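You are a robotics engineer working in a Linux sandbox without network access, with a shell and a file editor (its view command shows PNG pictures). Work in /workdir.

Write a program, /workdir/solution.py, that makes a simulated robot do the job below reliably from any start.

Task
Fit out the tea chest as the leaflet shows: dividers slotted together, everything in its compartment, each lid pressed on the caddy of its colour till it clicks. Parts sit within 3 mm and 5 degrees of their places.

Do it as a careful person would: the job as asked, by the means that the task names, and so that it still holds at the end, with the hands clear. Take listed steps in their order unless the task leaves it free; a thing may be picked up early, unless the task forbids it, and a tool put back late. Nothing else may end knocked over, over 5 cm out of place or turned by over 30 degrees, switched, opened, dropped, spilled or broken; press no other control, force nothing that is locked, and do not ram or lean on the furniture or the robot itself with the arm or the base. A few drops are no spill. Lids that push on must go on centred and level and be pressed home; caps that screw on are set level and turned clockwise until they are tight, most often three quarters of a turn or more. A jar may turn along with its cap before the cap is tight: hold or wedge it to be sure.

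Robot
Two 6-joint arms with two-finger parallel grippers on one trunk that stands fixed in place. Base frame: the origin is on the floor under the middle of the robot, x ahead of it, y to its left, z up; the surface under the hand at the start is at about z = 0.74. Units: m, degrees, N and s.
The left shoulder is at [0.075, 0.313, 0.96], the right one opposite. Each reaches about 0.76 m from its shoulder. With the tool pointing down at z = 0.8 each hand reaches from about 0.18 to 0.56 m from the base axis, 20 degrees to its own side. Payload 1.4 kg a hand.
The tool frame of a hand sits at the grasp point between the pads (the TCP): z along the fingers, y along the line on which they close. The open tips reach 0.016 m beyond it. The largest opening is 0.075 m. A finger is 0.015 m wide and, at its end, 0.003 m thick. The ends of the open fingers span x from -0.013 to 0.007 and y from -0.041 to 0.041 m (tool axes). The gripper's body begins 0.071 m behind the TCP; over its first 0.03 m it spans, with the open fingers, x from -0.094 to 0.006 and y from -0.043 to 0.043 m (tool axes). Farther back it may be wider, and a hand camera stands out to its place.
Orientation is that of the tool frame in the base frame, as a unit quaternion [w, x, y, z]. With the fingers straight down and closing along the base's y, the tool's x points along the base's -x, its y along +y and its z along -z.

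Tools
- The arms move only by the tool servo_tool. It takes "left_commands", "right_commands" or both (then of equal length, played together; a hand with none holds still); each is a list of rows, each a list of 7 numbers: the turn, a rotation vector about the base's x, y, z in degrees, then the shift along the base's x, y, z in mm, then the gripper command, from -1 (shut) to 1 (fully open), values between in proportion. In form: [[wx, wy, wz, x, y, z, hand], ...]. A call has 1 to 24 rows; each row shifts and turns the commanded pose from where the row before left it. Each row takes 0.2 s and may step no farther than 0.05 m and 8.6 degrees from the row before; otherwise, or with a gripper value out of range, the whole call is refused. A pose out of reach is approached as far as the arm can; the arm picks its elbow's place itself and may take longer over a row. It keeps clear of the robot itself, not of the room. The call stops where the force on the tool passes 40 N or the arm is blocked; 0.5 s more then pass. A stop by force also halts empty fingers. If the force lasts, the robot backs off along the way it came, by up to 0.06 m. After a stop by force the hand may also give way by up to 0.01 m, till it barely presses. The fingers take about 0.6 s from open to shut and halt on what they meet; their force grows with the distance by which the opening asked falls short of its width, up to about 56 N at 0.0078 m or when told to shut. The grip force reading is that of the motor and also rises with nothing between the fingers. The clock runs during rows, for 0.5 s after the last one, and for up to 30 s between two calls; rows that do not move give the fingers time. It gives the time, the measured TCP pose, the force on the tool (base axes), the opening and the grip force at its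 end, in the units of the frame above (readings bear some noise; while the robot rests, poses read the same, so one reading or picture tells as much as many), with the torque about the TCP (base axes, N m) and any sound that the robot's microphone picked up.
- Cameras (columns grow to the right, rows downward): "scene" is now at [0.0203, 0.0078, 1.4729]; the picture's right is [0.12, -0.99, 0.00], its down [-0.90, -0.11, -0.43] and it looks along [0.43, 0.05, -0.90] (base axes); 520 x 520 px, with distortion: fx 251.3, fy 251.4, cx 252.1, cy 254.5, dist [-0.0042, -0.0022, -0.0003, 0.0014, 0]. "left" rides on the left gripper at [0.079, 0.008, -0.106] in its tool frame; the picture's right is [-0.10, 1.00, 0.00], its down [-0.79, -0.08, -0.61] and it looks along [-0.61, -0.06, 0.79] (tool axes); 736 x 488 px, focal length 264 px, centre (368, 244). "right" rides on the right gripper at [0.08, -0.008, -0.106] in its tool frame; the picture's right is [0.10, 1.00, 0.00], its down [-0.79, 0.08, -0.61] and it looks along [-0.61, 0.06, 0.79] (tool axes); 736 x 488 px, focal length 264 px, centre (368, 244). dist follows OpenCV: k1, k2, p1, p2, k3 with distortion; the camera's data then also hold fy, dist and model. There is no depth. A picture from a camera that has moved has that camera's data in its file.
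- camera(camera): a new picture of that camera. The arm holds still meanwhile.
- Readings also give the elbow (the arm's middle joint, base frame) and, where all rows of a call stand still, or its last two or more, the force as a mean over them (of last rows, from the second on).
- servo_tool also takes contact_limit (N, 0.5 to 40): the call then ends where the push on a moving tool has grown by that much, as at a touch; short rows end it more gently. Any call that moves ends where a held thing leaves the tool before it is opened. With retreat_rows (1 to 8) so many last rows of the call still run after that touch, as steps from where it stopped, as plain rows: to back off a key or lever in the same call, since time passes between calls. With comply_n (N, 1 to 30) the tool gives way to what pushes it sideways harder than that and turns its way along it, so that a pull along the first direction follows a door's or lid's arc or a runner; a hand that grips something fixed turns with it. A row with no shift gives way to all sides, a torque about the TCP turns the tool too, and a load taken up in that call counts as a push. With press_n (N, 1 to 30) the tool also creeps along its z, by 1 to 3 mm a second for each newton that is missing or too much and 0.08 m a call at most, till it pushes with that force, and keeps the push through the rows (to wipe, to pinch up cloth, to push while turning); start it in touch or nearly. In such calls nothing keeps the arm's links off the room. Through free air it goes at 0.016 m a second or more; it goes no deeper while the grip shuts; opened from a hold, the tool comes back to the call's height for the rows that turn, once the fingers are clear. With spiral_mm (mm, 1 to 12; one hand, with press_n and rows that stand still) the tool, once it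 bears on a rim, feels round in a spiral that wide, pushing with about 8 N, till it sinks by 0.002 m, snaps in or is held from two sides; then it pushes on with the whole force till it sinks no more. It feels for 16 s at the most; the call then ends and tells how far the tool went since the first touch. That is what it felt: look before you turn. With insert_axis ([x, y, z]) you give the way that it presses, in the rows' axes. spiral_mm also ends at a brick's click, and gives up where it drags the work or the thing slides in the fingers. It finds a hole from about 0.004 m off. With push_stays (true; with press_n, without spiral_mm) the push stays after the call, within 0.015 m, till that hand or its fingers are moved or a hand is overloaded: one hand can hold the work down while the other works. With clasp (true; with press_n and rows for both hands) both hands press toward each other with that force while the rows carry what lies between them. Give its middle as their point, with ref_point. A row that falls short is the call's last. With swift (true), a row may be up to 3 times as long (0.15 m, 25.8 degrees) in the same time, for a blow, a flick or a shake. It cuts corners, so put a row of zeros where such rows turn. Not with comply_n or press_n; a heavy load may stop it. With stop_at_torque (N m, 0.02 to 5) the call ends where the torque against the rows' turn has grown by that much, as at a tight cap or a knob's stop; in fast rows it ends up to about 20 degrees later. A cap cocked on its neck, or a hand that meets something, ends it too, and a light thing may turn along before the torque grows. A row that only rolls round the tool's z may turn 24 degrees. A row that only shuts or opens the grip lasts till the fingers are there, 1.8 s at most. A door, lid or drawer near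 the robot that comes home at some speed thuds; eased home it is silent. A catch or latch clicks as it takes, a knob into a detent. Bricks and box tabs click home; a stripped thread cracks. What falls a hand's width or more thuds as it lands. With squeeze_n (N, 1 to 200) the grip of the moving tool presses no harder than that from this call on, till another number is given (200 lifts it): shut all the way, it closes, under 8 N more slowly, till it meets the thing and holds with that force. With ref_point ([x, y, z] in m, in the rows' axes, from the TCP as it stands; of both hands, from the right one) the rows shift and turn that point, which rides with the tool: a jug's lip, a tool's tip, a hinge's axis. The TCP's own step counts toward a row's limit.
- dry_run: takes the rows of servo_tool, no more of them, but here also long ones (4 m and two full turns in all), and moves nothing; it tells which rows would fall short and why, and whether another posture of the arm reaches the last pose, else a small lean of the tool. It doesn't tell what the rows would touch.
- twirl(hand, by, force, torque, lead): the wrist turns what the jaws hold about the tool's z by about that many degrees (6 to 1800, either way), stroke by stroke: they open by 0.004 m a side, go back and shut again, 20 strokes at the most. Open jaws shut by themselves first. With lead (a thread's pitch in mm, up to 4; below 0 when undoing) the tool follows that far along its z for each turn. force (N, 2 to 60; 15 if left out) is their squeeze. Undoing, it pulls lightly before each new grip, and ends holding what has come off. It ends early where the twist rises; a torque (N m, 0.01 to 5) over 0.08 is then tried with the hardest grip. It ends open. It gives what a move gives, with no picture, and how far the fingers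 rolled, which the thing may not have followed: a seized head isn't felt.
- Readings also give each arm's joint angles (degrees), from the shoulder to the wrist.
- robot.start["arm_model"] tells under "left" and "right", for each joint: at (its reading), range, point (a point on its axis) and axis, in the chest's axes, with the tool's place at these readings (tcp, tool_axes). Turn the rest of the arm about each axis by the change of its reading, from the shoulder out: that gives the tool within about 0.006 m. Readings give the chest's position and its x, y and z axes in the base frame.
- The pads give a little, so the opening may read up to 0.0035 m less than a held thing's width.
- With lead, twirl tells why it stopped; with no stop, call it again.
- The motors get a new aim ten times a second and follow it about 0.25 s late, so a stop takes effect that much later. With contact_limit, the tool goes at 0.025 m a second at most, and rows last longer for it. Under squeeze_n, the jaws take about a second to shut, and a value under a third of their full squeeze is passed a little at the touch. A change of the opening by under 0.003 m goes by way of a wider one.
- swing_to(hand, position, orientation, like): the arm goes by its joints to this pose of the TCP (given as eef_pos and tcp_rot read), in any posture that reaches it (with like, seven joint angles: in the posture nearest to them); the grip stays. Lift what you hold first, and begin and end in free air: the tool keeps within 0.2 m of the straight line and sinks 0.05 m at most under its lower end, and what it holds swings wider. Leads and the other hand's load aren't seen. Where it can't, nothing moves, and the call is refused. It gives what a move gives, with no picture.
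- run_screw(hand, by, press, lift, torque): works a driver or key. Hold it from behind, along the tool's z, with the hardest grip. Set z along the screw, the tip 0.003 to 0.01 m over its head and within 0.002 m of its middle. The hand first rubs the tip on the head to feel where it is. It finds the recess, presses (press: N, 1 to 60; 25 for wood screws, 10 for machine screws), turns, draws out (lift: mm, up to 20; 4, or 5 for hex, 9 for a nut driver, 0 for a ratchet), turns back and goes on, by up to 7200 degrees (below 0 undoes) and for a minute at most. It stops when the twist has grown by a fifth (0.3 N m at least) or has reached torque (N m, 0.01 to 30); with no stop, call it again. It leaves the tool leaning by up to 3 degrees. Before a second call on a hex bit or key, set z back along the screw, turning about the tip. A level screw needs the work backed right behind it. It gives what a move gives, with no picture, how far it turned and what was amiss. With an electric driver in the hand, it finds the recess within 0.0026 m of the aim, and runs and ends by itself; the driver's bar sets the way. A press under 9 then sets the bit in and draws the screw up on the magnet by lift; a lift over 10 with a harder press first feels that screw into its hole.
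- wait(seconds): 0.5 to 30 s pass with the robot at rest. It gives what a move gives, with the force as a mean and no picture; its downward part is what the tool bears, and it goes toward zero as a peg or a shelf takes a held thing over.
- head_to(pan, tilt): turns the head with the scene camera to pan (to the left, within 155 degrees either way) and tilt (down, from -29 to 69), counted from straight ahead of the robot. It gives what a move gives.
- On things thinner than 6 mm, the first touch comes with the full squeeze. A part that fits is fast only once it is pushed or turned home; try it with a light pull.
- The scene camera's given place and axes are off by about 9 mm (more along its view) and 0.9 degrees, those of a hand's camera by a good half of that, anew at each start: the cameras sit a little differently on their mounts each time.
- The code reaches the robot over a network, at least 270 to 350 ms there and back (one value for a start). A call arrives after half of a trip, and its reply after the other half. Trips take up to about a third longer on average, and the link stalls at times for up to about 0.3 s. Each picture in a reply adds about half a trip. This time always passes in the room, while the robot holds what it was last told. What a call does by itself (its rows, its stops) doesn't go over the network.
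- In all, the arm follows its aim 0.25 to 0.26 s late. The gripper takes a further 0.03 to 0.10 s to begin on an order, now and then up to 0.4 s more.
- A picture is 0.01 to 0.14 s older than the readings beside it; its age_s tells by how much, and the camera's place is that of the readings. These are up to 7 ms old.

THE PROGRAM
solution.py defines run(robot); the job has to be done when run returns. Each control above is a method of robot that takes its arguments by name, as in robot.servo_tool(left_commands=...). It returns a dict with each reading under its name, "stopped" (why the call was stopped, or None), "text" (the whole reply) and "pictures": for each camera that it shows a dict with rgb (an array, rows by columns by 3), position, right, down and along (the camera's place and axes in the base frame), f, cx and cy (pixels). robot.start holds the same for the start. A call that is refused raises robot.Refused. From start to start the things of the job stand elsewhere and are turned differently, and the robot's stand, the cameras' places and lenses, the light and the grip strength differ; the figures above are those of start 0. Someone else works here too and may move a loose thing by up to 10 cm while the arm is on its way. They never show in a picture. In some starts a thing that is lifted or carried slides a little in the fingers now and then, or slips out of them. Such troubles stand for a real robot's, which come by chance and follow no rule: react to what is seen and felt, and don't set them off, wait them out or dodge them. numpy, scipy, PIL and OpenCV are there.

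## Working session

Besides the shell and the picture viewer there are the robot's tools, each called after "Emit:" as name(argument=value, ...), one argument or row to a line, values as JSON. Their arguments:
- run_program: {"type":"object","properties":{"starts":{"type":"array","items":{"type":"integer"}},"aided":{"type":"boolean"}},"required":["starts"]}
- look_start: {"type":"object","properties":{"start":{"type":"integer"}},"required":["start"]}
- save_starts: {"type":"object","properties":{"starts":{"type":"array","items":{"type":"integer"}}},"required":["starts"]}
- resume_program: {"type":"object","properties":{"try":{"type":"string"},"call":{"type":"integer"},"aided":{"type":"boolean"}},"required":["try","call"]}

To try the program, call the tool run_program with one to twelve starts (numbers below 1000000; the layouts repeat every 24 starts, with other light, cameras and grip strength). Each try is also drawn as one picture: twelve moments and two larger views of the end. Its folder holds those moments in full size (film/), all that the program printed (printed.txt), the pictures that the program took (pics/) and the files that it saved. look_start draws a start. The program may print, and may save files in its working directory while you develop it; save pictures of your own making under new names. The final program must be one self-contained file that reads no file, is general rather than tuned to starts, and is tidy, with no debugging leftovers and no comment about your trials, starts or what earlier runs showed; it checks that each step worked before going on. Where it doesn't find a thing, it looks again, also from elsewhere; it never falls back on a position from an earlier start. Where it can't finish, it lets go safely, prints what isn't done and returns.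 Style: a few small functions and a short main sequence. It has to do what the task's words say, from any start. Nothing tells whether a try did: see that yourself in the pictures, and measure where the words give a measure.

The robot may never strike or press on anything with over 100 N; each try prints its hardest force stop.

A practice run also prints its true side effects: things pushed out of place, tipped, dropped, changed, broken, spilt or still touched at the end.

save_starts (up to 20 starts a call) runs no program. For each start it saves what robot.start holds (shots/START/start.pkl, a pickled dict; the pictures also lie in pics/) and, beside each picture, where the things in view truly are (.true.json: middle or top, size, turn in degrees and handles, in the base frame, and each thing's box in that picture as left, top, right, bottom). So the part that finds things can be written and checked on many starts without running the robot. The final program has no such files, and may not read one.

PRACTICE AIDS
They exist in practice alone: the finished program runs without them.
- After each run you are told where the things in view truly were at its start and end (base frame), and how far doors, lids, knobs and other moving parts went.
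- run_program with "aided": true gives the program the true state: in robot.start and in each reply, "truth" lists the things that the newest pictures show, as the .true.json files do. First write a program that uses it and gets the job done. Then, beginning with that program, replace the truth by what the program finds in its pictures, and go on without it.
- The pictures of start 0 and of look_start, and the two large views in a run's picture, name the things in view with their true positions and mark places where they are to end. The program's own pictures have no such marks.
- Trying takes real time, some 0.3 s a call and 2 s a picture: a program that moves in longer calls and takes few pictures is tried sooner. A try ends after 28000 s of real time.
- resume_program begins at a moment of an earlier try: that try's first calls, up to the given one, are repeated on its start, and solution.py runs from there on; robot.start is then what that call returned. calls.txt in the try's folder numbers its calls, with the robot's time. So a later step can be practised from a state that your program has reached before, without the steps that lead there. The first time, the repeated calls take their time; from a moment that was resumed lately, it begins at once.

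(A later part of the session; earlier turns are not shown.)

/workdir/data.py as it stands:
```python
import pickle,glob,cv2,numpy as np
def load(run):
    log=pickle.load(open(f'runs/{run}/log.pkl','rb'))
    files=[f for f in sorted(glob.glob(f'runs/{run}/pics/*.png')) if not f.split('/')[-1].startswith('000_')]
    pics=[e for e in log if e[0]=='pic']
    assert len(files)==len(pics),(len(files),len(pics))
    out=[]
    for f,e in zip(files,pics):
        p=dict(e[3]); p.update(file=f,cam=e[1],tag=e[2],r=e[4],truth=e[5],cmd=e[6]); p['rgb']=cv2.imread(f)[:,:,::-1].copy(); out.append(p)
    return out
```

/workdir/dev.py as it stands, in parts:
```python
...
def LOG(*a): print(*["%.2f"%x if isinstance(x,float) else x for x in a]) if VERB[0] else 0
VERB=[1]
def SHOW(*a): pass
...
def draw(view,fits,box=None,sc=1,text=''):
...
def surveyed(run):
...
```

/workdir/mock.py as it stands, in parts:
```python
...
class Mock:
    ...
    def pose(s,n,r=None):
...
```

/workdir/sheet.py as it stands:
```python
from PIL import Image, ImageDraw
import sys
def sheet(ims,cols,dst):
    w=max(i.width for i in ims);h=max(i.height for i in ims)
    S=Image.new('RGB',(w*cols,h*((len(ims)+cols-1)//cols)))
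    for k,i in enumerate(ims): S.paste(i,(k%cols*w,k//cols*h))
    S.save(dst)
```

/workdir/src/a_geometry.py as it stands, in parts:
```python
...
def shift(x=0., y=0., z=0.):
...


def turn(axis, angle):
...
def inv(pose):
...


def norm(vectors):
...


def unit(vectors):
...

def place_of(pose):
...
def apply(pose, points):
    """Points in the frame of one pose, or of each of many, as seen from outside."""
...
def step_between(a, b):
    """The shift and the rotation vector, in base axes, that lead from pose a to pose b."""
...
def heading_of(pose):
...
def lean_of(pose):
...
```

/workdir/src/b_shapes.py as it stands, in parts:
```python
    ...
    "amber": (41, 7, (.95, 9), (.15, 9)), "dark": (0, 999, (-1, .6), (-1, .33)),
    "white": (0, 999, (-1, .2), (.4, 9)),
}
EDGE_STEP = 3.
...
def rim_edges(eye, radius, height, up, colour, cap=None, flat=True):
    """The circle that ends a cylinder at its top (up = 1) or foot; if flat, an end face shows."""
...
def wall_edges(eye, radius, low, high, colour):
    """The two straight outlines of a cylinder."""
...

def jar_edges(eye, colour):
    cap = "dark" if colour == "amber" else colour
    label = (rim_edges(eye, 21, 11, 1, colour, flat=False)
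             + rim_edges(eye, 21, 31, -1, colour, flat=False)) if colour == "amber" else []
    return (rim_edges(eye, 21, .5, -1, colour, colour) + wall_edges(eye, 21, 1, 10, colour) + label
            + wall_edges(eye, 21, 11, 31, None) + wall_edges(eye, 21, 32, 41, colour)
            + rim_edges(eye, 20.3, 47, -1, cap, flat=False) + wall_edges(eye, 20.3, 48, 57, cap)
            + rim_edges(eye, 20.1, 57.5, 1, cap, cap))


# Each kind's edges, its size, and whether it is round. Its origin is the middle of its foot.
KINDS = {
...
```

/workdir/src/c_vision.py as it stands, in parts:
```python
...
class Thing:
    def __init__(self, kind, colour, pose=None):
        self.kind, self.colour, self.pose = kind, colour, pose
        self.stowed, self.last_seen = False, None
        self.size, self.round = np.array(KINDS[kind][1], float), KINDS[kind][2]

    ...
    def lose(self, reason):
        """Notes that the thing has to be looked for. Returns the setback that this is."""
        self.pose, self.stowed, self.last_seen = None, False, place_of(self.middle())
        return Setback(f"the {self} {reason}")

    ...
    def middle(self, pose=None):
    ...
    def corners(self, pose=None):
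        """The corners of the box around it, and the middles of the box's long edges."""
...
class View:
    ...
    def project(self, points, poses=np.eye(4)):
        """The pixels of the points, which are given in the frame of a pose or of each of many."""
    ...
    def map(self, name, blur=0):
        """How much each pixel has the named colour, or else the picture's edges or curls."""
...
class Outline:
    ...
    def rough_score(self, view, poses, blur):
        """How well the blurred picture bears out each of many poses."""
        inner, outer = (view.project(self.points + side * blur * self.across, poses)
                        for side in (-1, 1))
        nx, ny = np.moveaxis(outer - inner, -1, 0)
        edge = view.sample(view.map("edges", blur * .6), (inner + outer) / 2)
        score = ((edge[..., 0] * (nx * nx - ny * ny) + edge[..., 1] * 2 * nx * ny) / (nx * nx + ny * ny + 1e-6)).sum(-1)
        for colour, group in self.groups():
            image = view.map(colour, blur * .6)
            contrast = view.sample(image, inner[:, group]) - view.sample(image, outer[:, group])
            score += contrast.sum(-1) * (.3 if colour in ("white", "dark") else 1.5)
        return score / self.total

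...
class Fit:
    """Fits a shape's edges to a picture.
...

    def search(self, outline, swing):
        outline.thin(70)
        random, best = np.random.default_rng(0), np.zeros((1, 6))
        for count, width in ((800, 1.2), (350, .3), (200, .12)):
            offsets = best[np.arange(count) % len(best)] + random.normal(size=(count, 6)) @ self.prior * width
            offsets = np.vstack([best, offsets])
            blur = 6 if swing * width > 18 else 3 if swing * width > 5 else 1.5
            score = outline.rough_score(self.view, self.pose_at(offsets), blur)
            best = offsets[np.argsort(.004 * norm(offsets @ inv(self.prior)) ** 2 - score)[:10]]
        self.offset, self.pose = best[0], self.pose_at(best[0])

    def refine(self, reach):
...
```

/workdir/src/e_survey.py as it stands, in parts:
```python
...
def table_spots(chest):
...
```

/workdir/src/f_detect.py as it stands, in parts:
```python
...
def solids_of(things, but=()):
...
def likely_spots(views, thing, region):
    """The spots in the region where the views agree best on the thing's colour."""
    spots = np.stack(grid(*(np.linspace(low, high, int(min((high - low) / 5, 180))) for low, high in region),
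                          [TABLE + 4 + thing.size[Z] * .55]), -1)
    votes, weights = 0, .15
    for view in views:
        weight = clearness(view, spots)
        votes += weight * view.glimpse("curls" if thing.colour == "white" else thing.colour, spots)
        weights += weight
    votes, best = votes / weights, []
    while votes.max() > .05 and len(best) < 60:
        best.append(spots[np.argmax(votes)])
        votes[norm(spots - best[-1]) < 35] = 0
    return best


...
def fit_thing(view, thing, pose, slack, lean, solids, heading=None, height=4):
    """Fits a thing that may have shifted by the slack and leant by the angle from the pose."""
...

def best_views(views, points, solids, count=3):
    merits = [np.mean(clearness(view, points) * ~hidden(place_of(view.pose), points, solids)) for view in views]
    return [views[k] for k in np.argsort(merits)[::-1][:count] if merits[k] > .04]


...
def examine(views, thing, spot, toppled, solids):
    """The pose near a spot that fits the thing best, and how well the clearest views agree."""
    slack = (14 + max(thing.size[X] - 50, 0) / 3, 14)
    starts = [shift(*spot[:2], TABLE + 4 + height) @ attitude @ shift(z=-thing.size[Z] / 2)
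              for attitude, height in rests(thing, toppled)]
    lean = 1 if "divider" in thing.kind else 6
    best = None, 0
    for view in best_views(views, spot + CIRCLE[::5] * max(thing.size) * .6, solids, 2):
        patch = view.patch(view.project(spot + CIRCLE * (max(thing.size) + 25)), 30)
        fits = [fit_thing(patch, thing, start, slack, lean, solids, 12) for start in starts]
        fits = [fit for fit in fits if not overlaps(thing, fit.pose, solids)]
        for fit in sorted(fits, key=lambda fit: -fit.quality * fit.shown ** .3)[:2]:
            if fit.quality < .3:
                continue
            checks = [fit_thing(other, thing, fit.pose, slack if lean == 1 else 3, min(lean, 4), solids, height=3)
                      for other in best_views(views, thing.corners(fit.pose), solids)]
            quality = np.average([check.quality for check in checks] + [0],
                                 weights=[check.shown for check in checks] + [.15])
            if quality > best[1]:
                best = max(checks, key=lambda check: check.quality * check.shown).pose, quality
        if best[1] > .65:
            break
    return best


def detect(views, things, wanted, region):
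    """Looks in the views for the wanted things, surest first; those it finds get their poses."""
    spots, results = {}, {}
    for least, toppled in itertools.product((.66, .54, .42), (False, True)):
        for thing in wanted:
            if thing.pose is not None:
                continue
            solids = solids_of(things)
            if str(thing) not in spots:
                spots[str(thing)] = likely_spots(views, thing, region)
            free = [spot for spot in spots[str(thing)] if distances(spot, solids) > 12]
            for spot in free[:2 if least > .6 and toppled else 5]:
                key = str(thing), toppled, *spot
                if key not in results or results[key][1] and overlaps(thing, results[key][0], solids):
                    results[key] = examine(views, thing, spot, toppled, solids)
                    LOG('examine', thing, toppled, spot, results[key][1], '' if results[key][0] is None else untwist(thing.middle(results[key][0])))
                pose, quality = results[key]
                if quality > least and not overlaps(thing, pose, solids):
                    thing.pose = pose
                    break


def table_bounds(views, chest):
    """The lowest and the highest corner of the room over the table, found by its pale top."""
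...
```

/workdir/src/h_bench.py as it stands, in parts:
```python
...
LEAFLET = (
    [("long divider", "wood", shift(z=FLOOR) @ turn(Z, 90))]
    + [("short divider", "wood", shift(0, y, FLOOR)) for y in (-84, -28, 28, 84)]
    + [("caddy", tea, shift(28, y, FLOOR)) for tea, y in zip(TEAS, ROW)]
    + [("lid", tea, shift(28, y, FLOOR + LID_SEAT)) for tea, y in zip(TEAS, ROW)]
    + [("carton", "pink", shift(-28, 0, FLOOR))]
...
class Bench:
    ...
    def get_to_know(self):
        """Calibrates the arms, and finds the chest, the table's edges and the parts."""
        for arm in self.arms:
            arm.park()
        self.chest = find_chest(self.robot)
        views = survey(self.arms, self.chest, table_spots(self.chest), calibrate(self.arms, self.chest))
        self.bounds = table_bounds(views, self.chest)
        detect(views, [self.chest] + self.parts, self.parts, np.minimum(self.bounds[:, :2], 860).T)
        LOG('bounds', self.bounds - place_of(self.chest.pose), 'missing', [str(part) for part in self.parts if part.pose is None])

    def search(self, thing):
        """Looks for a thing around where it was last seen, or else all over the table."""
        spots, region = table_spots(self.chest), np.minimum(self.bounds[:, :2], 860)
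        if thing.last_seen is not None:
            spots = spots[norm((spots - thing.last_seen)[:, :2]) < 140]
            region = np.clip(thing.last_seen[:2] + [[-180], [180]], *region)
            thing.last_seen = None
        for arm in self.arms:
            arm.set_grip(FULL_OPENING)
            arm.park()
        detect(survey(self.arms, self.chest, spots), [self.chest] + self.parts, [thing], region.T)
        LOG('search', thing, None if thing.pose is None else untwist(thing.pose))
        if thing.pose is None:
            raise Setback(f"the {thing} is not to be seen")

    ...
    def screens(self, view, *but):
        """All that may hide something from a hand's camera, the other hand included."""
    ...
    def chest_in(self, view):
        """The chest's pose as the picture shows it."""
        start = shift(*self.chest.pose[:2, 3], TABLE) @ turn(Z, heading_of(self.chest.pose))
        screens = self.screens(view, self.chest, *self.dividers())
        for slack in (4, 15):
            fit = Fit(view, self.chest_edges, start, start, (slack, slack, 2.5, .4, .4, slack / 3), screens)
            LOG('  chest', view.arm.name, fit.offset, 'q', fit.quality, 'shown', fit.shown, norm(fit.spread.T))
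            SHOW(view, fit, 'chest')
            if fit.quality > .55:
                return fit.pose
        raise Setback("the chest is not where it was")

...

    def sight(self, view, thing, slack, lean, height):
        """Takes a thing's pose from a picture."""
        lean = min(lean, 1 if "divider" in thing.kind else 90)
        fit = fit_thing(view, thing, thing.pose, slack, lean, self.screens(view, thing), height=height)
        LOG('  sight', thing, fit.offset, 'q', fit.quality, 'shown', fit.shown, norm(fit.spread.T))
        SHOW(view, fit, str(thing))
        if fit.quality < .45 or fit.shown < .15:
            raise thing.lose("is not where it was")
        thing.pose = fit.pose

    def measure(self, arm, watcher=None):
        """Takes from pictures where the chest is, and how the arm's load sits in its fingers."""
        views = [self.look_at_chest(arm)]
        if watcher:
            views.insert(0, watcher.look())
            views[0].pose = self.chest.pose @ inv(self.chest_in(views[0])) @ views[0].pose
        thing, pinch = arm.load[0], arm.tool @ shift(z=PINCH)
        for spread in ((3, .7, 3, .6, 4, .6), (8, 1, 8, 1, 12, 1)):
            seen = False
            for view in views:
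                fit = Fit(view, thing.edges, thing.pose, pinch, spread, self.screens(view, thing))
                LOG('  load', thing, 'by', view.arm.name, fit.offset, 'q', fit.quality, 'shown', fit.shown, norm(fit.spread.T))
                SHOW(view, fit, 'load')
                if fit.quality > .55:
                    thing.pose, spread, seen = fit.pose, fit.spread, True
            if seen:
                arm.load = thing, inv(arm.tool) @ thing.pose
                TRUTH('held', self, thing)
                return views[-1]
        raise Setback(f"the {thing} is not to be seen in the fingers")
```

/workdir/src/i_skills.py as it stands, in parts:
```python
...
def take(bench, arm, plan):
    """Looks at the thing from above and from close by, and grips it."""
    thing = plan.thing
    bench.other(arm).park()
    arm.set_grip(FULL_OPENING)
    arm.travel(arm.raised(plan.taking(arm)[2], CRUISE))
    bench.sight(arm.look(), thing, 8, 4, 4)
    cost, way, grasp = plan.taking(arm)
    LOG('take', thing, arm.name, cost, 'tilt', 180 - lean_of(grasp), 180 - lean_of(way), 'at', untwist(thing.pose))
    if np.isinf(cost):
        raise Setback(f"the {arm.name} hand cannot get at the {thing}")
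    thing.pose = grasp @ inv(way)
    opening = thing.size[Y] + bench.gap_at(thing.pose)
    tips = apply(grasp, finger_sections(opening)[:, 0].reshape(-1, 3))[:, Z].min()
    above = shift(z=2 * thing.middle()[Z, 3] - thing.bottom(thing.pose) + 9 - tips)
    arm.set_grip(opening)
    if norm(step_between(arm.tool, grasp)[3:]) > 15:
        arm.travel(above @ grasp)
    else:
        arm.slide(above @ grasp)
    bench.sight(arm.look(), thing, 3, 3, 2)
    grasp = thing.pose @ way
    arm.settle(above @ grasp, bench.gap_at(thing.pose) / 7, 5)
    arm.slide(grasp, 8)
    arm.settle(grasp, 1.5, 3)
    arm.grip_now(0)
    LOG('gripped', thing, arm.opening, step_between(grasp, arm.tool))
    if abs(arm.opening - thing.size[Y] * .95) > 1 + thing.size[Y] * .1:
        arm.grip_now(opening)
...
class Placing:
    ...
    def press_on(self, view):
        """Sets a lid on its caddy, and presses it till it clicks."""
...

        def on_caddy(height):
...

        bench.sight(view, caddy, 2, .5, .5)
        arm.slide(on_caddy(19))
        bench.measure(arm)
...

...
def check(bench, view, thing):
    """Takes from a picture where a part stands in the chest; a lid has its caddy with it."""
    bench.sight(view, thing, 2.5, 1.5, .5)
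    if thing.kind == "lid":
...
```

```bash
cd /workdir; cat > t8.py <<'E'
from dev import *
ims=[]
for run,spot in (('009_start5',(505,495,748)),('008_start39',(292,312,744)),('008_start32',(294,180,740)),('009_start6',(465,372,740))):
    VERB[0]=0; r,arms,chest,views=surveyed(run); th=Thing('jar','amber',shift(*spot))
    for v in best_views(views,th.corners(),[],3):
        f=fit_thing(v,th,th.pose,8,5,[]); print(run,f.offset,f.support,f.tint,f.shown)
        ims.append(draw(v,[f],45,4,'%.2f %.2f'%(f.support,f.tint)))
sheet(ims,4,'v/a.png')
E
timeout 300 python3 t8.py
```

```text
009_start5 [-4.18 -2.39 -0.07  0.95 -0.48 -6.15] 0.832258064516129 0.4035661173407064 1.0
009_start5 [-4.2  -0.7  -0.23  2.18 -0.21  1.85] 0.7218543046357616 0.2017083855585952 1.0
009_start5 [-5.26 -2.29  0.88 -4.06 -0.87 -2.33] 0.8064516129032258 0.4551566257888888 0.7560975609756098
008_start39 [-1.41  0.36 -1.33 13.65 -7.34  6.56] 0.5137614678899083 0.5469123953289943 0.7841726618705036
008_start39 [ 4.54 -2.72  0.89  3.88 -8.84 -9.04] 0.5565217391304348 0.4193483816125081 0.7055214723926381
008_start39 [ 2.98  2.83 -0.43 -0.93  1.59 -0.36] 0.6666666666666666 0.23031674387554327 0.07547169811320754
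008_start32 [-2.95 -1.98 -6.22 -1.8   4.13  7.93] 0.5870967741935483 0.29223916348381296 1.0
008_start32 [ 0.85  0.58 -1.31 -0.9   0.32 -0.83] 0.6064516129032258 0.3644993538208703 1.0
008_start32 [-0.1   0.67 -2.88  0.19  0.96 -5.05] 0.4652777777777778 0.2522803141430297 0.9056603773584906
009_start6 [-5.22  0.82 -4.63  0.43  0.17 -1.63] 0.7096774193548387 0.39424105415809746 1.0
009_start6 [  3.13   1.97   0.43   6.14 -11.23   1.9 ] 0.6796116504854369 0.5893970978360666 0.7744360902255639
009_start6 [  0.51   3.76  -0.74   8.05 -10.7    0.22] 0.7047619047619048 0.5220076832868573 0.7777777777777778
```

View /workdir/v/a.png

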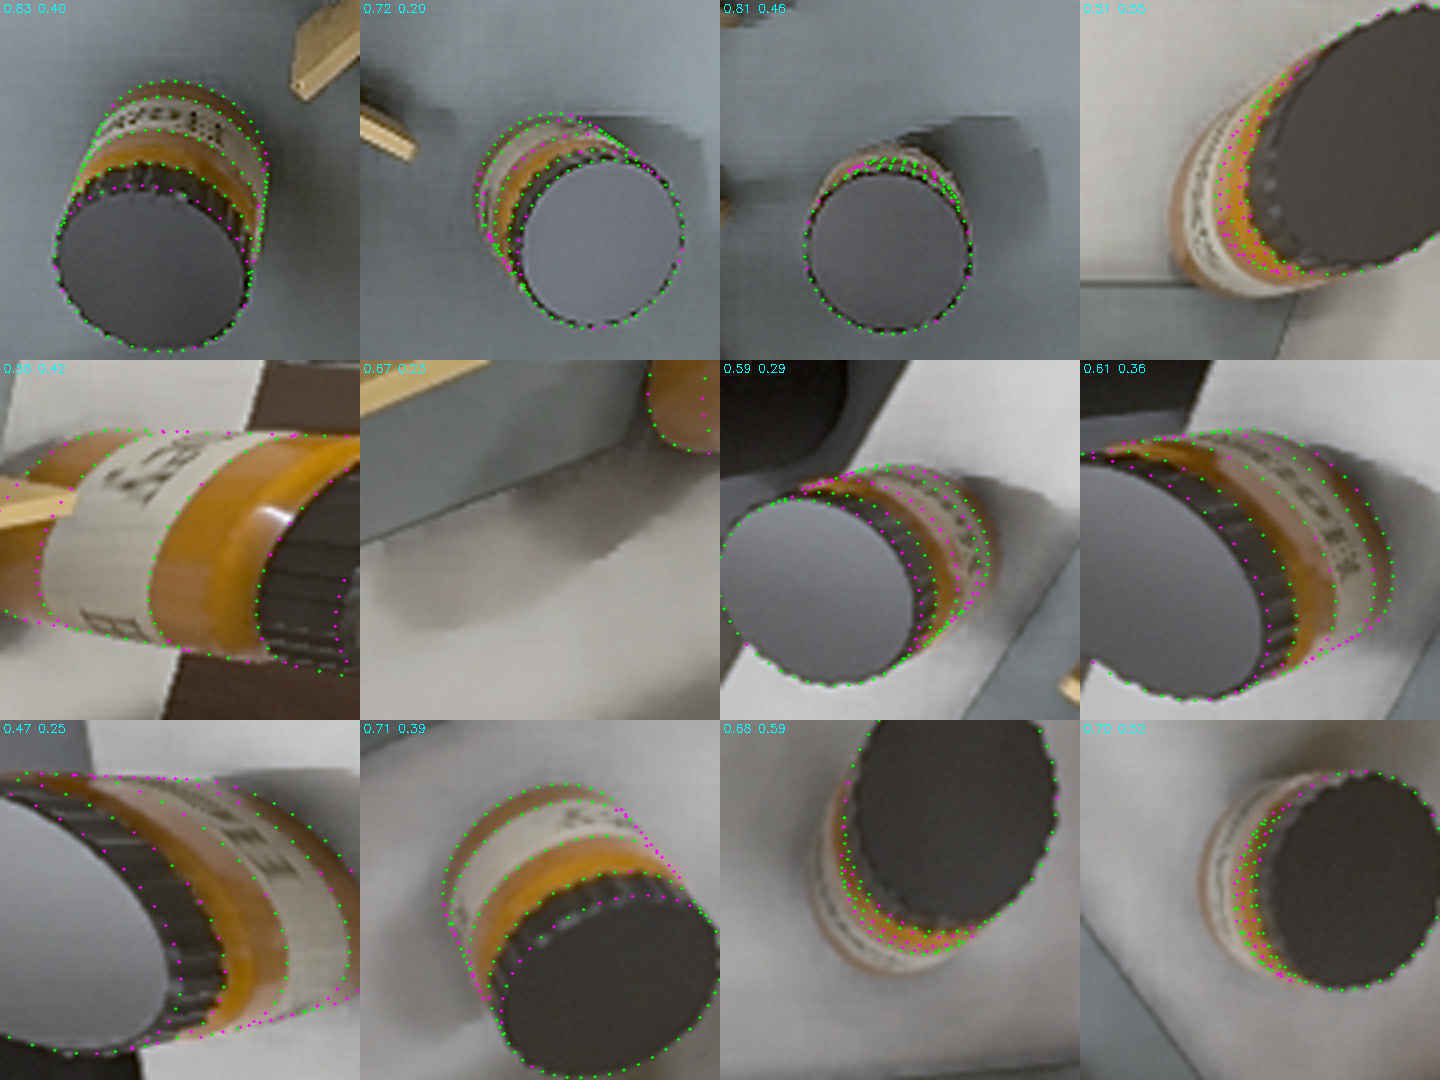

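```bash
cd /workdir; cat > t9.py <<'E'
from dev import *
L=pickle.load(open('layouts.pkl','rb')); D={}
for run in ('008_start25','008_start29','008_start32','008_start39','008_start41','008_start43','009_start0','009_start2','009_start5','009_start6'):
    VERB[0]=0; r,arms,chest,views=surveyed(run); k=int(run.split('start')[1])%24
    T=[th for th in map(thing_of,L[k]) if th]; ld=[t for t in T if 'long' in t.kind][0]; G=chest.pose@inv(ld.pose@shift(25.5,-213,-8))
    for t in T: t.pose=G@t.pose
    for v in views: v.arm=None
    D[run]=(chest,views,T,table_bounds(views,chest))
    for v in views: v.sketches={}
    pickle.dump(D[run],open(f'/tmp/sv_{run}.pkl','wb')); D={}
E
timeout 550 python3 t9.py; cat > t8.py <<'E'
from dev import *
import collections
H=collections.defaultdict(list)
for f in sorted(glob.glob('/tmp/sv_*.pkl')):
    chest,views,T,b=pickle.load(open(f,'rb'))
    for th in T:
      if th.colour=='amber' and th.tilt==0:
        for v in best_views(views,th.corners(),solids_of(T+[chest],[th]),5):
            fit=fit_thing(v,th,th.pose,6,.5,[],height=2)
            if fit.support<.65 or fit.shown<.8: continue
            eye=unit(apply(inv(fit.pose),place_of(v.pose))); 
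            p=fit.view; p.map('amber'); d=unit(eye*[1,1,0])
            if eye[2]>.9: continue
            for name,pt in (('low',d*21+[0,0,5]),('label',d*21+[0,0,14]),('up',d*21+[0,0,35]),('sh',d*20+[0,0,43]),('side',d*20+[0,0,52]),('top',np.array([0,0,58.]))):
                x,y=np.round(p.project(pt[None],fit.pose)[0]).astype(int)
                try: H[name].append([m[y,x] for m in p.maps['hue']])
                except IndexError: pass
for n in H: print(n,len(H[n]),np.percentile(H[n],[3,15,50,85,97],axis=0).T.round(2).tolist())
E
timeout 300 python3 t8.py
```

```text
low 36 [[32.26, 34.88, 38.88, 42.72, 43.17], [0.49, 0.65, 0.93, 1.25, 1.3], [0.28, 0.39, 0.45, 0.57, 0.64]]
label 36 [[33.24, 34.18, 37.18, 40.44, 43.52], [0.09, 0.11, 0.15, 0.19, 0.21], [0.38, 0.57, 0.67, 0.82, 0.88]]
up 36 [[34.11, 37.18, 39.37, 42.52, 45.25], [0.72, 0.79, 0.99, 1.24, 1.6], [0.4, 0.52, 0.65, 0.75, 0.83]]
sh 36 [[41.72, 44.24, 47.43, 49.41, 50.23], [1.14, 1.43, 1.75, 2.19, 2.31], [0.31, 0.54, 0.66, 0.83, 0.92]]
side 36 [[26.44, 33.18, 36.26, 39.29, 41.43], [0.13, 0.17, 0.21, 0.32, 0.53], [0.12, 0.15, 0.17, 0.19, 0.21]]
top 36 [[29.3, 33.55, 35.95, 40.87, 338.13], [0.04, 0.13, 0.23, 0.3, 0.37], [0.14, 0.16, 0.19, 0.24, 0.33]]
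```

```bash
cd /workdir; cat > t8.py <<'E'
from dev import *
import collections
H=collections.defaultdict(list); rng=np.random.default_rng(0); ims=[]
for f in sorted(glob.glob('/tmp/sv_*.pkl')):
    chest,views,T,b=pickle.load(open(f,'rb'))
    for th in T:
      if th.tilt==0 and any(a in str(th) for a in sys.argv[1:]):
        S=solids_of(T+[chest],[th])
        if th.kind=='lid': th.pose=shift(z=-8)@th.pose
        for v in best_views(views,th.corners(),S,4):
            if norm(place_of(v.pose)-place_of(th.pose))>330: continue
            fit=fit_thing(v,th,shift(*rng.normal(size=3)*[3,3,2])@th.pose,8,1 if 'div' in th.kind else 4,S)
            if fit.shown<.5: continue
            H[str(th)].append((fit.quality,fit.support,fit.tint,lean_of(fit.pose),fit.pose[2,3]-th.pose[2,3]))
            if (fit.quality<.5 or lean_of(fit.pose)>5) and len(ims)<20: ims.append(draw(v,[fit],55,2,'%.2f %.2f %.0f'%(fit.support,fit.tint,lean_of(fit.pose))))
for n in sorted(H): h=np.array(H[n]); print(n,len(h),'med',np.median(h,0),'q<.5',np.mean(h[:,0]<.5).round(2),'lean>5',np.mean(h[:,3]>5).round(2),'sd z',h[:,4].std().round(1))
if ims: sheet(ims,5,'v/a.png')
E
timeout 300 python3 t8.py amber; python3 - <<'E'
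def sub(f,a,b):
    s=open(f).read(); assert s.count(a)==1,(f,a); open(f,'w').write(s.replace(a,b))
f='/workdir/src/b_shapes.py'
sub(f,'''    "white": (0, 999, (-1, .2), (.4, 9)),
''','''    "white": (0, 999, (-1, .2), (.4, 9)), "honey": (39, 6, (.5, 9), (.15, 9)),
    "grey": (0, 999, (-1, .45), (-1, .52)),
''')
s=open(f).read(); a=s.index('def jar_edges'); b=s.index("# Each kind's edges")
s=s[:a]+'''def jar_edges(eye, colour):
    body, cap, top = ("honey", "dark", "grey") if colour == "amber" else (colour,) * 3
    label = (rim_edges(eye, 21, 11, 1, body, flat=False)
             + rim_edges(eye, 21, 31, -1, body, flat=False)) if colour == "amber" else []
    return (rim_edges(eye, 21, .5, -1, body, body) + wall_edges(eye, 21, 1, 10, body) + label
            + wall_edges(eye, 21, 11, 31, None) + wall_edges(eye, 21, 32, 41, body)
            + rim_edges(eye, 20.3, 47, -1, cap, flat=False) + wall_edges(eye, 20.3, 48, 57, cap)
            + rim_edges(eye, 20.1, 57.5, 1, top, top))


'''+s[b:]
open(f,'w').write(s)
sub('/workdir/src/c_vision.py','("white", "dark")','("white", "grey", "dark")')
E
timeout 500 python3 t8.py jar cad cart lid div
```

```text
amber jar 20 med [ 0.56  0.76  0.41  1.08 -0.81] q<.5 0.25 lean>5 0.15 sd z 2.0
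amber jar 20 med [ 0.7   0.73  0.69  1.44 -1.06] q<.5 0.05 lean>5 0.1 sd z 2.4
blue caddy 11 med [ 0.88  0.88  0.71  0.53 -0.04] q<.5 0.0 lean>5 0.0 sd z 0.9
blue lid 3 med [ 0.97  0.97  1.    1.85 -0.31] q<.5 0.0 lean>5 0.0 sd z 0.5
green caddy 9 med [ 0.69  0.84  0.47  0.65 -0.12] q<.5 0.0 lean>5 0.0 sd z 1.6
green lid 10 med [ 0.92  0.92  1.    1.89 -0.57] q<.5 0.0 lean>5 0.2 sd z 3.3
pink carton 12 med [ 0.89  0.89  0.72  0.47 -1.97] q<.5 0.0 lean>5 0.0 sd z 0.7
purple caddy 19 med [ 0.81  0.83  0.65  0.75 -0.95] q<.5 0.0 lean>5 0.05 sd z 0.9
red caddy 5 med [0.86 0.86 0.72 0.71 1.27] q<.5 0.0 lean>5 0.0 sd z 0.9
red lid 6 med [0.88 0.92 0.97 1.78 0.34] q<.5 0.0 lean>5 0.0 sd z 2.2
white jar 11 med [ 0.72  0.72  0.99  1.23 -2.37] q<.5 0.0 lean>5 0.09 sd z 2.7
wood long divider 22 med [ 0.85  0.85  0.86  0.56 -1.28] q<.5 0.0 lean>5 0.0 sd z 1.3
wood short divider 113 med [ 0.82  0.82  0.89  0.49 -1.43] q<.5 0.01 lean>5 0.0 sd z 1.7
yellow caddy 12 med [ 0.67  0.85  0.45  0.77 -0.48] q<.5 0.0 lean>5 0.0 sd z 1.5
yellow lid 11 med [ 0.85  0.85  0.75  1.98 -2.44] q<.5 0.09 lean>5 0.09 sd z 2.5
```

View /workdir/v/a.png

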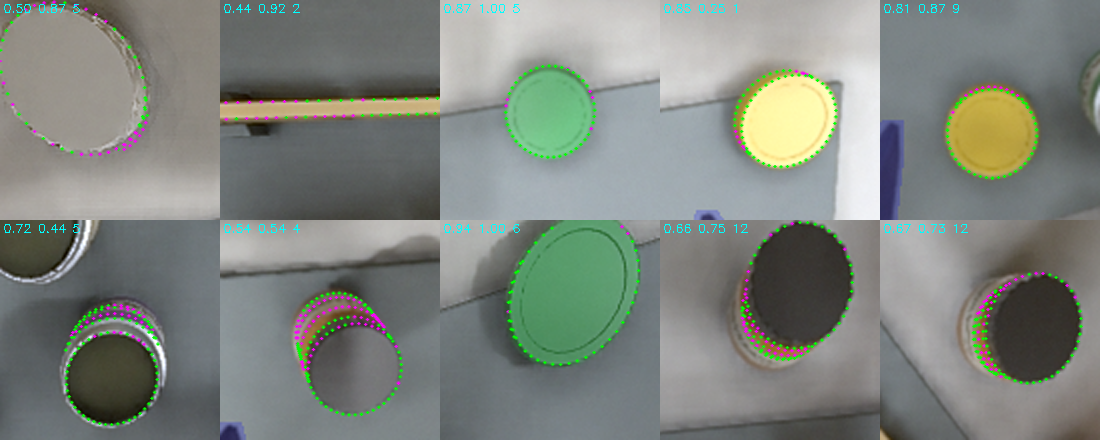

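```bash
cd /workdir; python3 - <<'E'
def sub(f,a,b):
    s=open(f).read(); assert s.count(a)==1,(f,a); open(f,'w').write(s.replace(a,b))
f='src/f_detect.py'
sub(f,'''def best_views(''','''def refit(view, thing, pose, slack, solids, height=4):
    """Fits a thing anew. It counts as upright unless a lean fits clearly better."""
    leaning = fit_thing(view, thing, pose, slack, 1 if "divider" in thing.kind else 4, solids, height=height)
    if lean_of(pose) > 45 or "divider" in thing.kind:
        return leaning
    top = place_of(pose @ shift(z=thing.size[Z] * .75))
    level = shift(*top) @ turn(Z, heading_of(pose)) @ shift(z=-thing.size[Z] * .75)
    upright = fit_thing(view, thing, level, slack, .4, solids, 4, height)
    return max(upright, leaning, key=lambda fit: fit.quality + .06 * (fit is upright))


def best_views(''')
sub(f,'''            checks = [fit_thing(other, thing, fit.pose, slack if lean == 1 else 3, min(lean, 4), solids, height=3)''',
'''            checks = [refit(other, thing, fit.pose, slack if lean == 1 else 3, solids, 3)''')
sub(f,'free[:2 if least > .6 and toppled else 5]','free[:2 if least > .6 and toppled else 7]')
sub(f,'''        votes[norm(spots - best[-1]) < 35] = 0''','''        votes[norm(spots - best[-1]) < 30] = 0''')
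sub('src/c_vision.py','''    def search(self, outline''','''    def found(self):
        """Whether the shape shows where it was expected to be."""
        return self.support > .48 and self.tint > .15 and self.shown > .1

    def search(self, outline''')
f='src/h_bench.py'
sub(f,'''self.parts, np.minimum(self.bounds[:, :2], 860).T)''','''self.parts, self.region().T)''')
sub(f,'''table_spots(self.chest), np.minimum(self.bounds[:, :2], 860)''','''table_spots(self.chest), self.region()''')
sub(f,'''    def search(self''','''    def region(self):
        """The part of the table where things may lie."""
        return np.minimum(self.bounds[:, :2] + [[15, 35], [-35, -35]], 860)

    def search(self''')
s=open(f).read(); a=s.index('    def sight(self'); b=s.index('    def measure(')
s=s[:a]+'''    def sight(self, view, thing, slack, height):
        """Takes a thing's pose from a picture."""
        fit = refit(view, thing, thing.pose, slack, self.screens(view, thing), height)
        LOG('  sight', thing, step_between(thing.pose, fit.pose), 'q', fit.support, fit.tint, 'shown', fit.shown, norm(fit.spread.T))
        SHOW(view, fit, str(thing))
        if not fit.found():
            raise thing.lose("is not where it was")
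        thing.pose = fit.pose

'''+s[b:]
s=s.replace("""                if fit.quality > .55:
                    thing.pose""","""                if fit.found():
                    thing.pose""").replace("fit.offset, 'q', fit.quality, 'shown', fit.shown, norm(fit.spread.T))\n                SHOW(view, fit, 'load')","fit.offset, 'q', fit.support, fit.tint, 'shown', fit.shown, norm(fit.spread.T))\n                SHOW(view, fit, 'load')")
open(f,'w').write(s)
f='src/i_skills.py'
sub(f,'thing, 8, 4, 4)','thing, 8, 4)'); sub(f,'thing, 3, 3, 2)','thing, 3, 2)'); sub(f,'caddy, 2, .5, .5)','caddy, 2, .5)'); sub(f,'thing, 2.5, 1.5, .5)','thing, 2.5, .5)')
E
cat > t7.py <<'E'
from dev import *
for run in sys.argv[1:]:
    VERB[0]=int(os.environ.get("V",0)); chest,views,T,bounds=pickle.load(open(f'/tmp/sv_{run}.pkl','rb')); P=[Thing(k,c) for k,c,_ in LEAFLET]; t=time.process_time()
    detect(views,P+[chest],P,np.minimum(bounds[:, :2] + [[15, 35], [-35, -35]], 860).T); out=[]
    for p in P:
        if p.pose is None: out.append(f'**{p} missing'); continue
        C=[(place_of(p.middle())-place_of(t.middle())+[0,0,8*(p.kind=='lid')],t.tilt) for t in T if str(t)==str(p)]
        if C:
            d,tl=min(C,key=lambda d:norm(d[0]))
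            if norm(d)>9 or abs(lean_of(p.pose)-tl)>4: out.append('%s %s %d/%d'%(p,np.round(d).astype(int),lean_of(p.pose),tl))
    print(run,'%.0fs'%(time.process_time()-t),out,flush=True)
    pickle.dump((chest.pose,bounds,[(p.kind,p.colour,p.pose) for p in P]),open(f'v/det_{run}.pkl','wb'))
E
(timeout 550 python3 t7.py 008_start25 008_start29 009_start5 008_start32 009_start0 > v/m1.txt 2>&1 &  timeout 550 python3 t7.py 008_start39 008_start41 009_start6 008_start43 009_start2 > v/m2.txt 2>&1; wait); cat v/m1.txt v/m2.txt
```

```text
008_start25 27s []
008_start29 38s ['red lid [-3  8 -4] 0/0']
009_start5 48s ['wood short divider [ 84 -26 -17] 89/0', 'green lid [-1 -2  1] 4/0', 'yellow lid [-6 -3 -2] 178/0', 'red lid [-5  8 -3] 0/0']
008_start32 36s ['amber jar [ 4  7 -8] 0/0']
009_start0 27s []
008_start39 33s []
008_start41 40s ['amber jar [ 4  6 -6] 0/0']
009_start6 30s ['green lid [ 8 -5 -5] 0/0', 'amber jar [ 9  3 -6] 0/0']
008_start43 21s ['wood long divider [ 0 -1 -6] 4/0', 'blue caddy [ 4 -8 -1] 0/0', 'blue lid [11 -7 -2] 0/0']
009_start2 22s ['wood long divider [-1 -3 -7] 5/0', 'amber jar [ 7  4 -7] 0/0']
```

```bash
cd /workdir; V=1 timeout 550 python3 t7.py 009_start5 | grep "short\|yellow lid" | cut -c1-150;  python3 -c "
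import pickle,collections
L=pickle.load(open('layouts.pkl','rb'))
print(collections.Counter((t['name'].split()[-1],t['tilt']) for k in L for t in L[k] if t['tilt']))"
```

```text
examine wood short divider False [446.03 388.65 764.9 ] 0.75 [394.68 439.92 762.07   0.4    0.2   -0.18]
examine wood short divider False [446.03 388.65 764.9 ] 0.75 [394.65 439.9  762.01   0.41   0.19  -0.18]
examine wood short divider False [410.69 388.65 764.9 ] 0.74 [397.59 440.59 766.55   0.13   0.27  -0.15]
examine wood short divider False [425.84 489.66 764.9 ] 0.85 [398.22 489.79 766.08   0.93  -0.07  -0.  ]
examine wood short divider False [446.03 388.65 764.9 ] 0.75 [394.65 439.9  762.01   0.41   0.19  -0.18]
examine wood short divider False [410.69 388.65 764.9 ] 0.74 [397.59 440.59 766.55   0.13   0.27  -0.15]
examine wood short divider False [350.11 388.65 764.9 ] 0.74 [397.6  440.63 766.78   0.02   0.21  -0.15]
examine wood short divider False [380.4  388.65 764.9 ] 0.75 [397.62 440.61 766.6    0.12   0.3   -0.16]
examine wood short divider False [370.31 540.16 764.9 ] 0.88 [398.34 540.09 766.71   0.83   0.35   0.2 ]
examine wood short divider False [446.03 388.65 764.9 ] 0.75 [394.65 439.9  762.01   0.41   0.19  -0.18]
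examine wood short divider False [410.69 388.65 764.9 ] 0.74 [397.59 440.59 766.55   0.13   0.27  -0.15]
examine wood short divider False [350.11 388.65 764.9 ] 0.74 [397.6  440.63 766.78   0.02   0.21  -0.15]
examine wood short divider False [380.4  388.65 764.9 ] 0.75 [397.62 440.61 766.6    0.12   0.3   -0.16]
examine wood short divider False [ 592.44 -400.45  764.9 ] 0.51 [ 659.64 -517.61  765.07   -1.2    -1.69  113.8 ]
examine wood short divider False [ 345.06 -286.82  764.9 ] 0.19 [ 342.97 -261.79  762.94   -0.28    0.11   89.94]
examine wood short divider False [ 365.26 -318.39  764.9 ] 0.19 [ 343.74 -262.08  764.24   -0.24    0.09   89.9 ]
examine yellow lid False [ 370.31 -286.82  752.8 ] 0.66 [ 348.46 -298.4   745.69    0.54    1.91  -24.33]
examine yellow lid False [ 340.02 -299.45  752.8 ] 0.65 [ 348.82 -298.39  746.29    0.07    0.2   -17.19]
examine yellow lid False [557.1  622.23 752.8 ] 0 
examine yellow lid False [552.05 653.79 752.8 ] 0 
examine yellow lid False [ 597.48 -387.83  752.8 ] 0 
examine yellow lid False [ 365.26 -318.39  752.8 ] 0.65 [ 348.7  -298.38  745.97    0.07    0.21  -25.47]
examine yellow lid False [350.11 382.34 752.8 ] 0 
examine wood short divider True [446.03 388.65 764.9 ] 0.29 [ 395.52  446.31  744.18   -0.04 -127.25 -127.3 ]
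examine wood short divider True [410.69 388.65 764.9 ] 0.23 [395.5  423.04 747.79   0.27 127.31 126.46]
examine yellow lid True [ 370.31 -286.82  752.8 ] 0.67 [ 349.01 -298.38  745.69 -177.42   17.81   -1.53]
examine wood short divider False [446.03 388.65 764.9 ] 0.75 [394.65 439.9  762.01   0.41   0.19  -0.18]
examine wood short divider False [410.69 388.65 764.9 ] 0.74 [397.59 440.59 766.55   0.13   0.27  -0.15]
examine wood short divider False [350.11 388.65 764.9 ] 0.74 [397.6  440.63 766.78   0.02   0.21  -0.15]
examine wood short divider False [380.4  388.65 764.9 ] 0.75 [397.62 440.61 766.6    0.12   0.3   -0.16]
examine wood short divider False [536.9  615.92 764.9 ] 0 
examine wood short divider False [471.27 363.4  764.9 ] 0.16 [452.65 367.93 762.52  -0.22  -0.06 154.68]
examine wood short divider True [350.11 388.65 764.9 ] 0.30 [396.73 445.92 742.77  -0.07 127.25 127.28]
examine wood short divider True [380.4  388.65 764.9 ] 0.16 [ 386.76  408.15  743.92    1.44 -127.23 -126.89]
examine wood short divider True [536.9  615.92 764.9 ] 0 
examine wood short divider True [471.27 363.4  764.9 ] 0.24 [397.   386.27 738.64  89.29  -0.12   1.68]
examine wood short divider True [420.79 319.21 764.9 ] 0.55 [482.95 360.4  750.06   0.02 127.   127.51]
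009_start5 53s ['wood short divider [ 84 -26 -17] 89/0', 'green lid [-1 -2  1] 4/0', 'yellow lid [-6 -3 -2] 178/0', 'red lid [-5  8 -3] 0/0']
Counter({('jar', 90): 4, ('caddy', 14): 3, ('caddy', 12): 3, ('caddy', 13): 3, ('lid', 13): 2, ('lid', 11): 2, ('carton', 10): 2, ('jar', 14): 2, ('lid', 12): 2, ('caddy', 17): 2, ('caddy', 15): 2, ('lid', 14): 1, ('caddy', 20): 1, ('caddy', 16): 1, ('carton', 13): 1, ('carton', 11): 1, ('jar', 13): 1, ('lid', 10): 1, ('lid', 18): 1, ('caddy', 90): 1})
```

```bash
cd /workdir; python3 - <<'E'
def sub(f,a,b):
    s=open(f).read(); assert s.count(a)==1,(f,a); open(f,'w').write(s.replace(a,b))
f='src/f_detect.py'
sub(f,'fit.pose, slack if lean == 1 else 3, solids, 3)','fit.pose, (slack[X] - 11, 3), solids, 3)')
sub(f,'''            if thing.pose is not None:
                continue
''','''            if thing.pose is not None or toppled and thing.size[Z] < 50 and thing.last_seen is None:
                continue
''')
f='src/h_bench.py'
sub(f,'''        if thing.last_seen is not None:
''','''        if thing.last_seen is not None and thing.searches % 2 == 0:
''')
sub(f,'''            thing.last_seen = None
''','''        thing.searches += 1
''')
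sub('src/c_vision.py','self.stowed, self.last_seen = False, None','self.stowed, self.last_seen, self.searches = False, None, 0')
sub('src/c_vision.py','''        self.pose, self.stowed, self.last_seen = None, False, place_of(self.middle())
''','''        self.last_seen, self.searches = place_of(self.middle()), 0
        self.pose, self.stowed = None, False
''')
E
cat > t8.py <<'E'
from dev import *
chest,views,T,b=pickle.load(open('/tmp/sv_008_start39.pkl','rb')); P=pickle.load(open('v/det_008_start39.pkl','rb'))[2]; ims=[]
for k,c,pose in P:
    if c=='white':
        th=Thing(k,c,pose)
        for v in best_views(views,th.corners(),[],3):
            f=refit(v,th,th.pose,3,[]); g=refit(v,th,th.middle()@turn(X,180)@shift(z=-29),3,[]); print(lean_of(pose),f.support,g.support)
            ims.append(draw(v,[f],60,3,'%.2f %.2f'%(f.support,g.support))); f.debug=[x[:1] for x in f.debug] if 0 else (f.debug[0],*f.debug[1:4],f.debug[4]*False,f.debug[5]); ims.append(draw(v,[f],60,3))
sheet(ims,4,'v/a.png')
E
timeout 100 python3 t8.py
```

```text
91.29934971099935 0.6974789915966386 0.6134453781512605
91.29934971099935 0.7606837606837606 0.7983193277310925
91.29934971099935 0.7777777777777778 0.7863247863247863
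2.4339005583754103 0.6153846153846154 0.48717948717948717
2.4339005583754103 0.5641025641025641 0.5726495726495726
2.4339005583754103 0.5546218487394958 0.452991452991453
```

View /workdir/v/a.png

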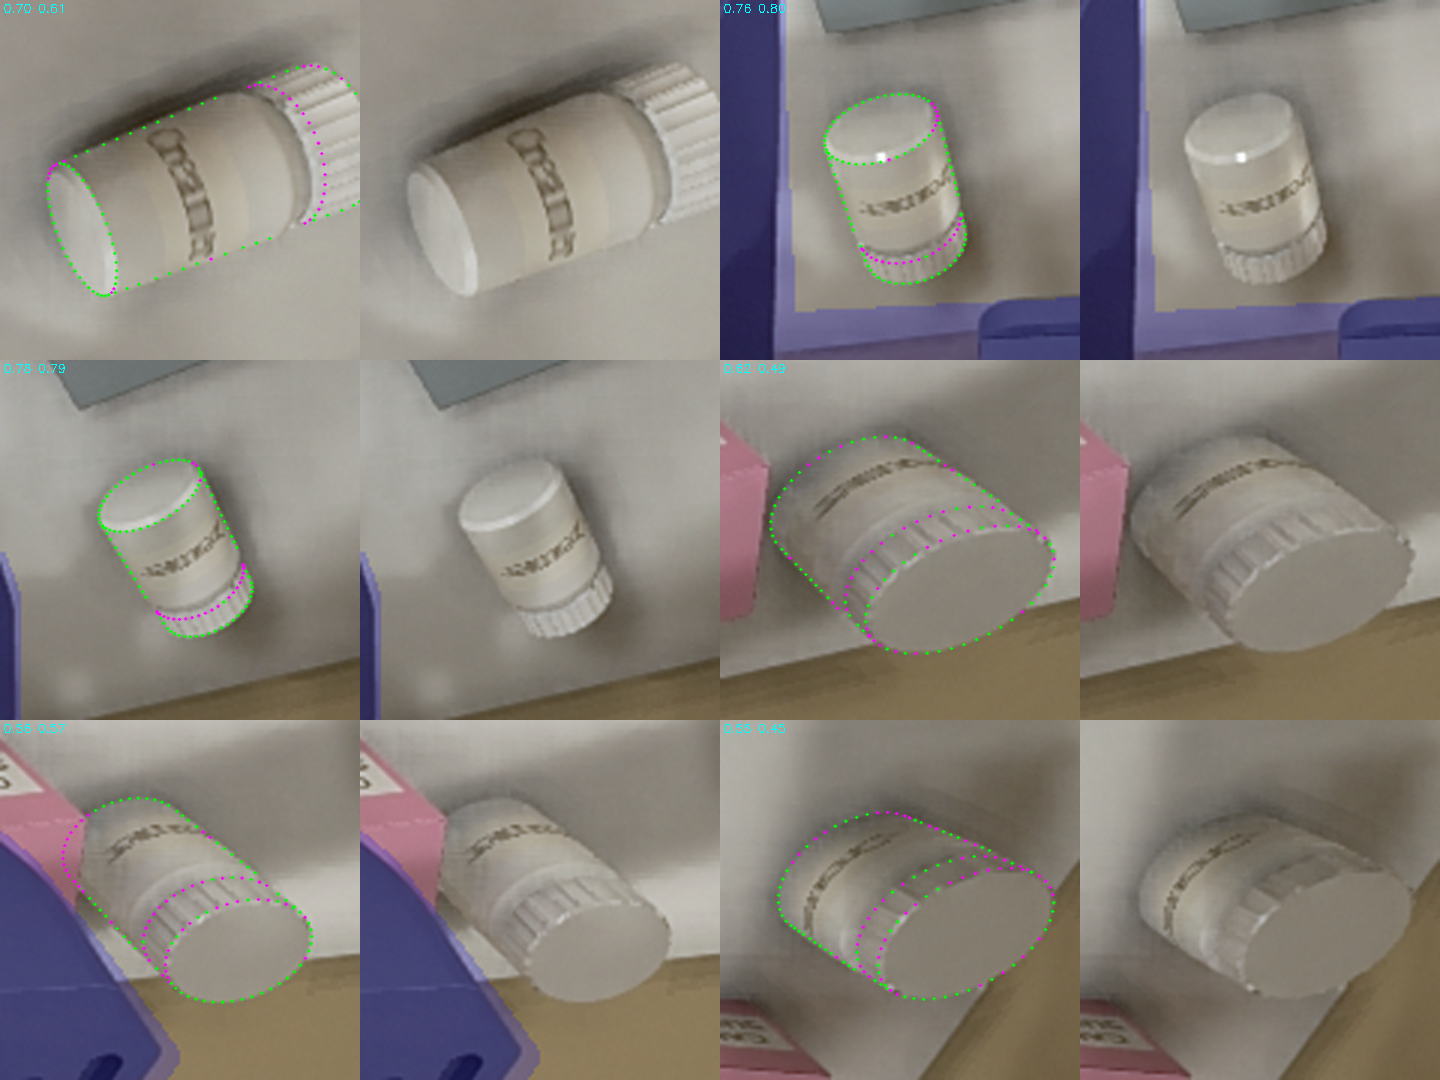

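```bash
cd /workdir; cat > t8.py <<'E'
from dev import *
import dev
cases=[]
for f in sorted(glob.glob('/tmp/sv_*.pkl')):
    chest,views,T,b=pickle.load(open(f,'rb')); P=[Thing(*p) for p in pickle.load(open('v/det_'+f[8:],'rb'))[2]]
    for th in P:
      if th.kind=='jar' and th.pose is not None and (lean_of(th.pose)<4 or lean_of(th.pose)>80):
        S=solids_of(P+[chest],[th])
        for v in best_views(views,th.corners(),S,6):
            if norm(place_of(v.pose)-place_of(th.pose))>300: continue
            fit=refit(v,th,th.pose,4,S)
            el=abs(unit(apply(inv(fit.pose),place_of(v.pose)))[2])
            if fit.shown>.8 and fit.support>.5 and el<.85: cases.append((fit.view,th,fit.pose))
print(len(cases))
def model(p):
    def edges(eye,colour):
        body, cap, top = ("honey", "dark", "grey") if colour == "amber" else (colour,) * 3
        label = (rim_edges(eye, 21, p['l0'], 1, body, flat=False) + rim_edges(eye, 21, p['l1'], -1, body, flat=False)) if colour == "amber" else []
        return (rim_edges(eye, p['fr'], p['fz'], -1, body, body) + wall_edges(eye, 21, 2, 10, body) + label
            + wall_edges(eye, 21, 11, 31, None) + wall_edges(eye, 21, 32, 39, body)
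            + rim_edges(eye, p['cr'], p['cz'], -1, cap, flat=False) + wall_edges(eye, p['cr'], 46, 57, cap)
            + rim_edges(eye, p['tr'], 57.8, 1, top, top))
    return edges
def score(p):
    out=[]
    for v,th,pose in cases:
        f=Fit.__new__(Fit); f.edges_of=lambda e:model(p)(e,th.colour); f.solids=(); f.pivot=shift(*place_of(pose)); f.lever=inv(f.pivot)@pose; f.prior=np.diag([3,3,3,.4,.4,.4]); f.pose=pose; f.offset=np.zeros(6); f.view=v
        for r in(4,3,2,2): f.refine(r)
        px,n,fo,w,sh,miss=f.debug; out.append(np.sum((w>0)*np.exp(-(miss/.5)**2))/sh.sum())
    return np.mean(out),np.mean([o for o,c in zip(out,cases) if c[1].colour=='white'])
p=dict(l0=11,l1=31,fr=21,fz=.5,cr=20.3,cz=47,tr=20.1); best=score(p); print(best)
for step in (1.5,1,.5,.5,.25):
    for k in ('cz','fz','l0','l1','tr','cr','fr'):
        for d in (-1,1):
            q=dict(p); q[k]+=d*step*(.4 if k[1]=='r' else 1); s=score(q)
            if s[0]>best[0]: p,best=q,s; break
    print(p,best,flush=True)
E
timeout 550 python3 t8.py
```

```text
1
(np.float64(0.5911750613112975), np.float64(0.5911750613112975))
{'l0': 11, 'l1': 31, 'fr': 21, 'fz': 2.0, 'cr': 20.3, 'cz': 45.5, 'tr': 20.700000000000003} (np.float64(0.7066786881155122), np.float64(0.7066786881155122))
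{'l0': 11, 'l1': 31, 'fr': 21, 'fz': 2.0, 'cr': 20.3, 'cz': 45.5, 'tr': 20.700000000000003} (np.float64(0.7066786881155122), np.float64(0.7066786881155122))
{'l0': 11, 'l1': 31, 'fr': 21, 'fz': 2.0, 'cr': 20.3, 'cz': 45.5, 'tr': 20.700000000000003} (np.float64(0.7066786881155122), np.float64(0.7066786881155122))
{'l0': 11, 'l1': 31, 'fr': 21, 'fz': 2.0, 'cr': 20.3, 'cz': 45.5, 'tr': 20.700000000000003} (np.float64(0.7066786881155122), np.float64(0.7066786881155122))
{'l0': 11, 'l1': 31, 'fr': 21, 'fz': 1.75, 'cr': 20.3, 'cz': 45.25, 'tr': 20.700000000000003} (np.float64(0.7138358617246814), np.float64(0.7138358617246814))
```

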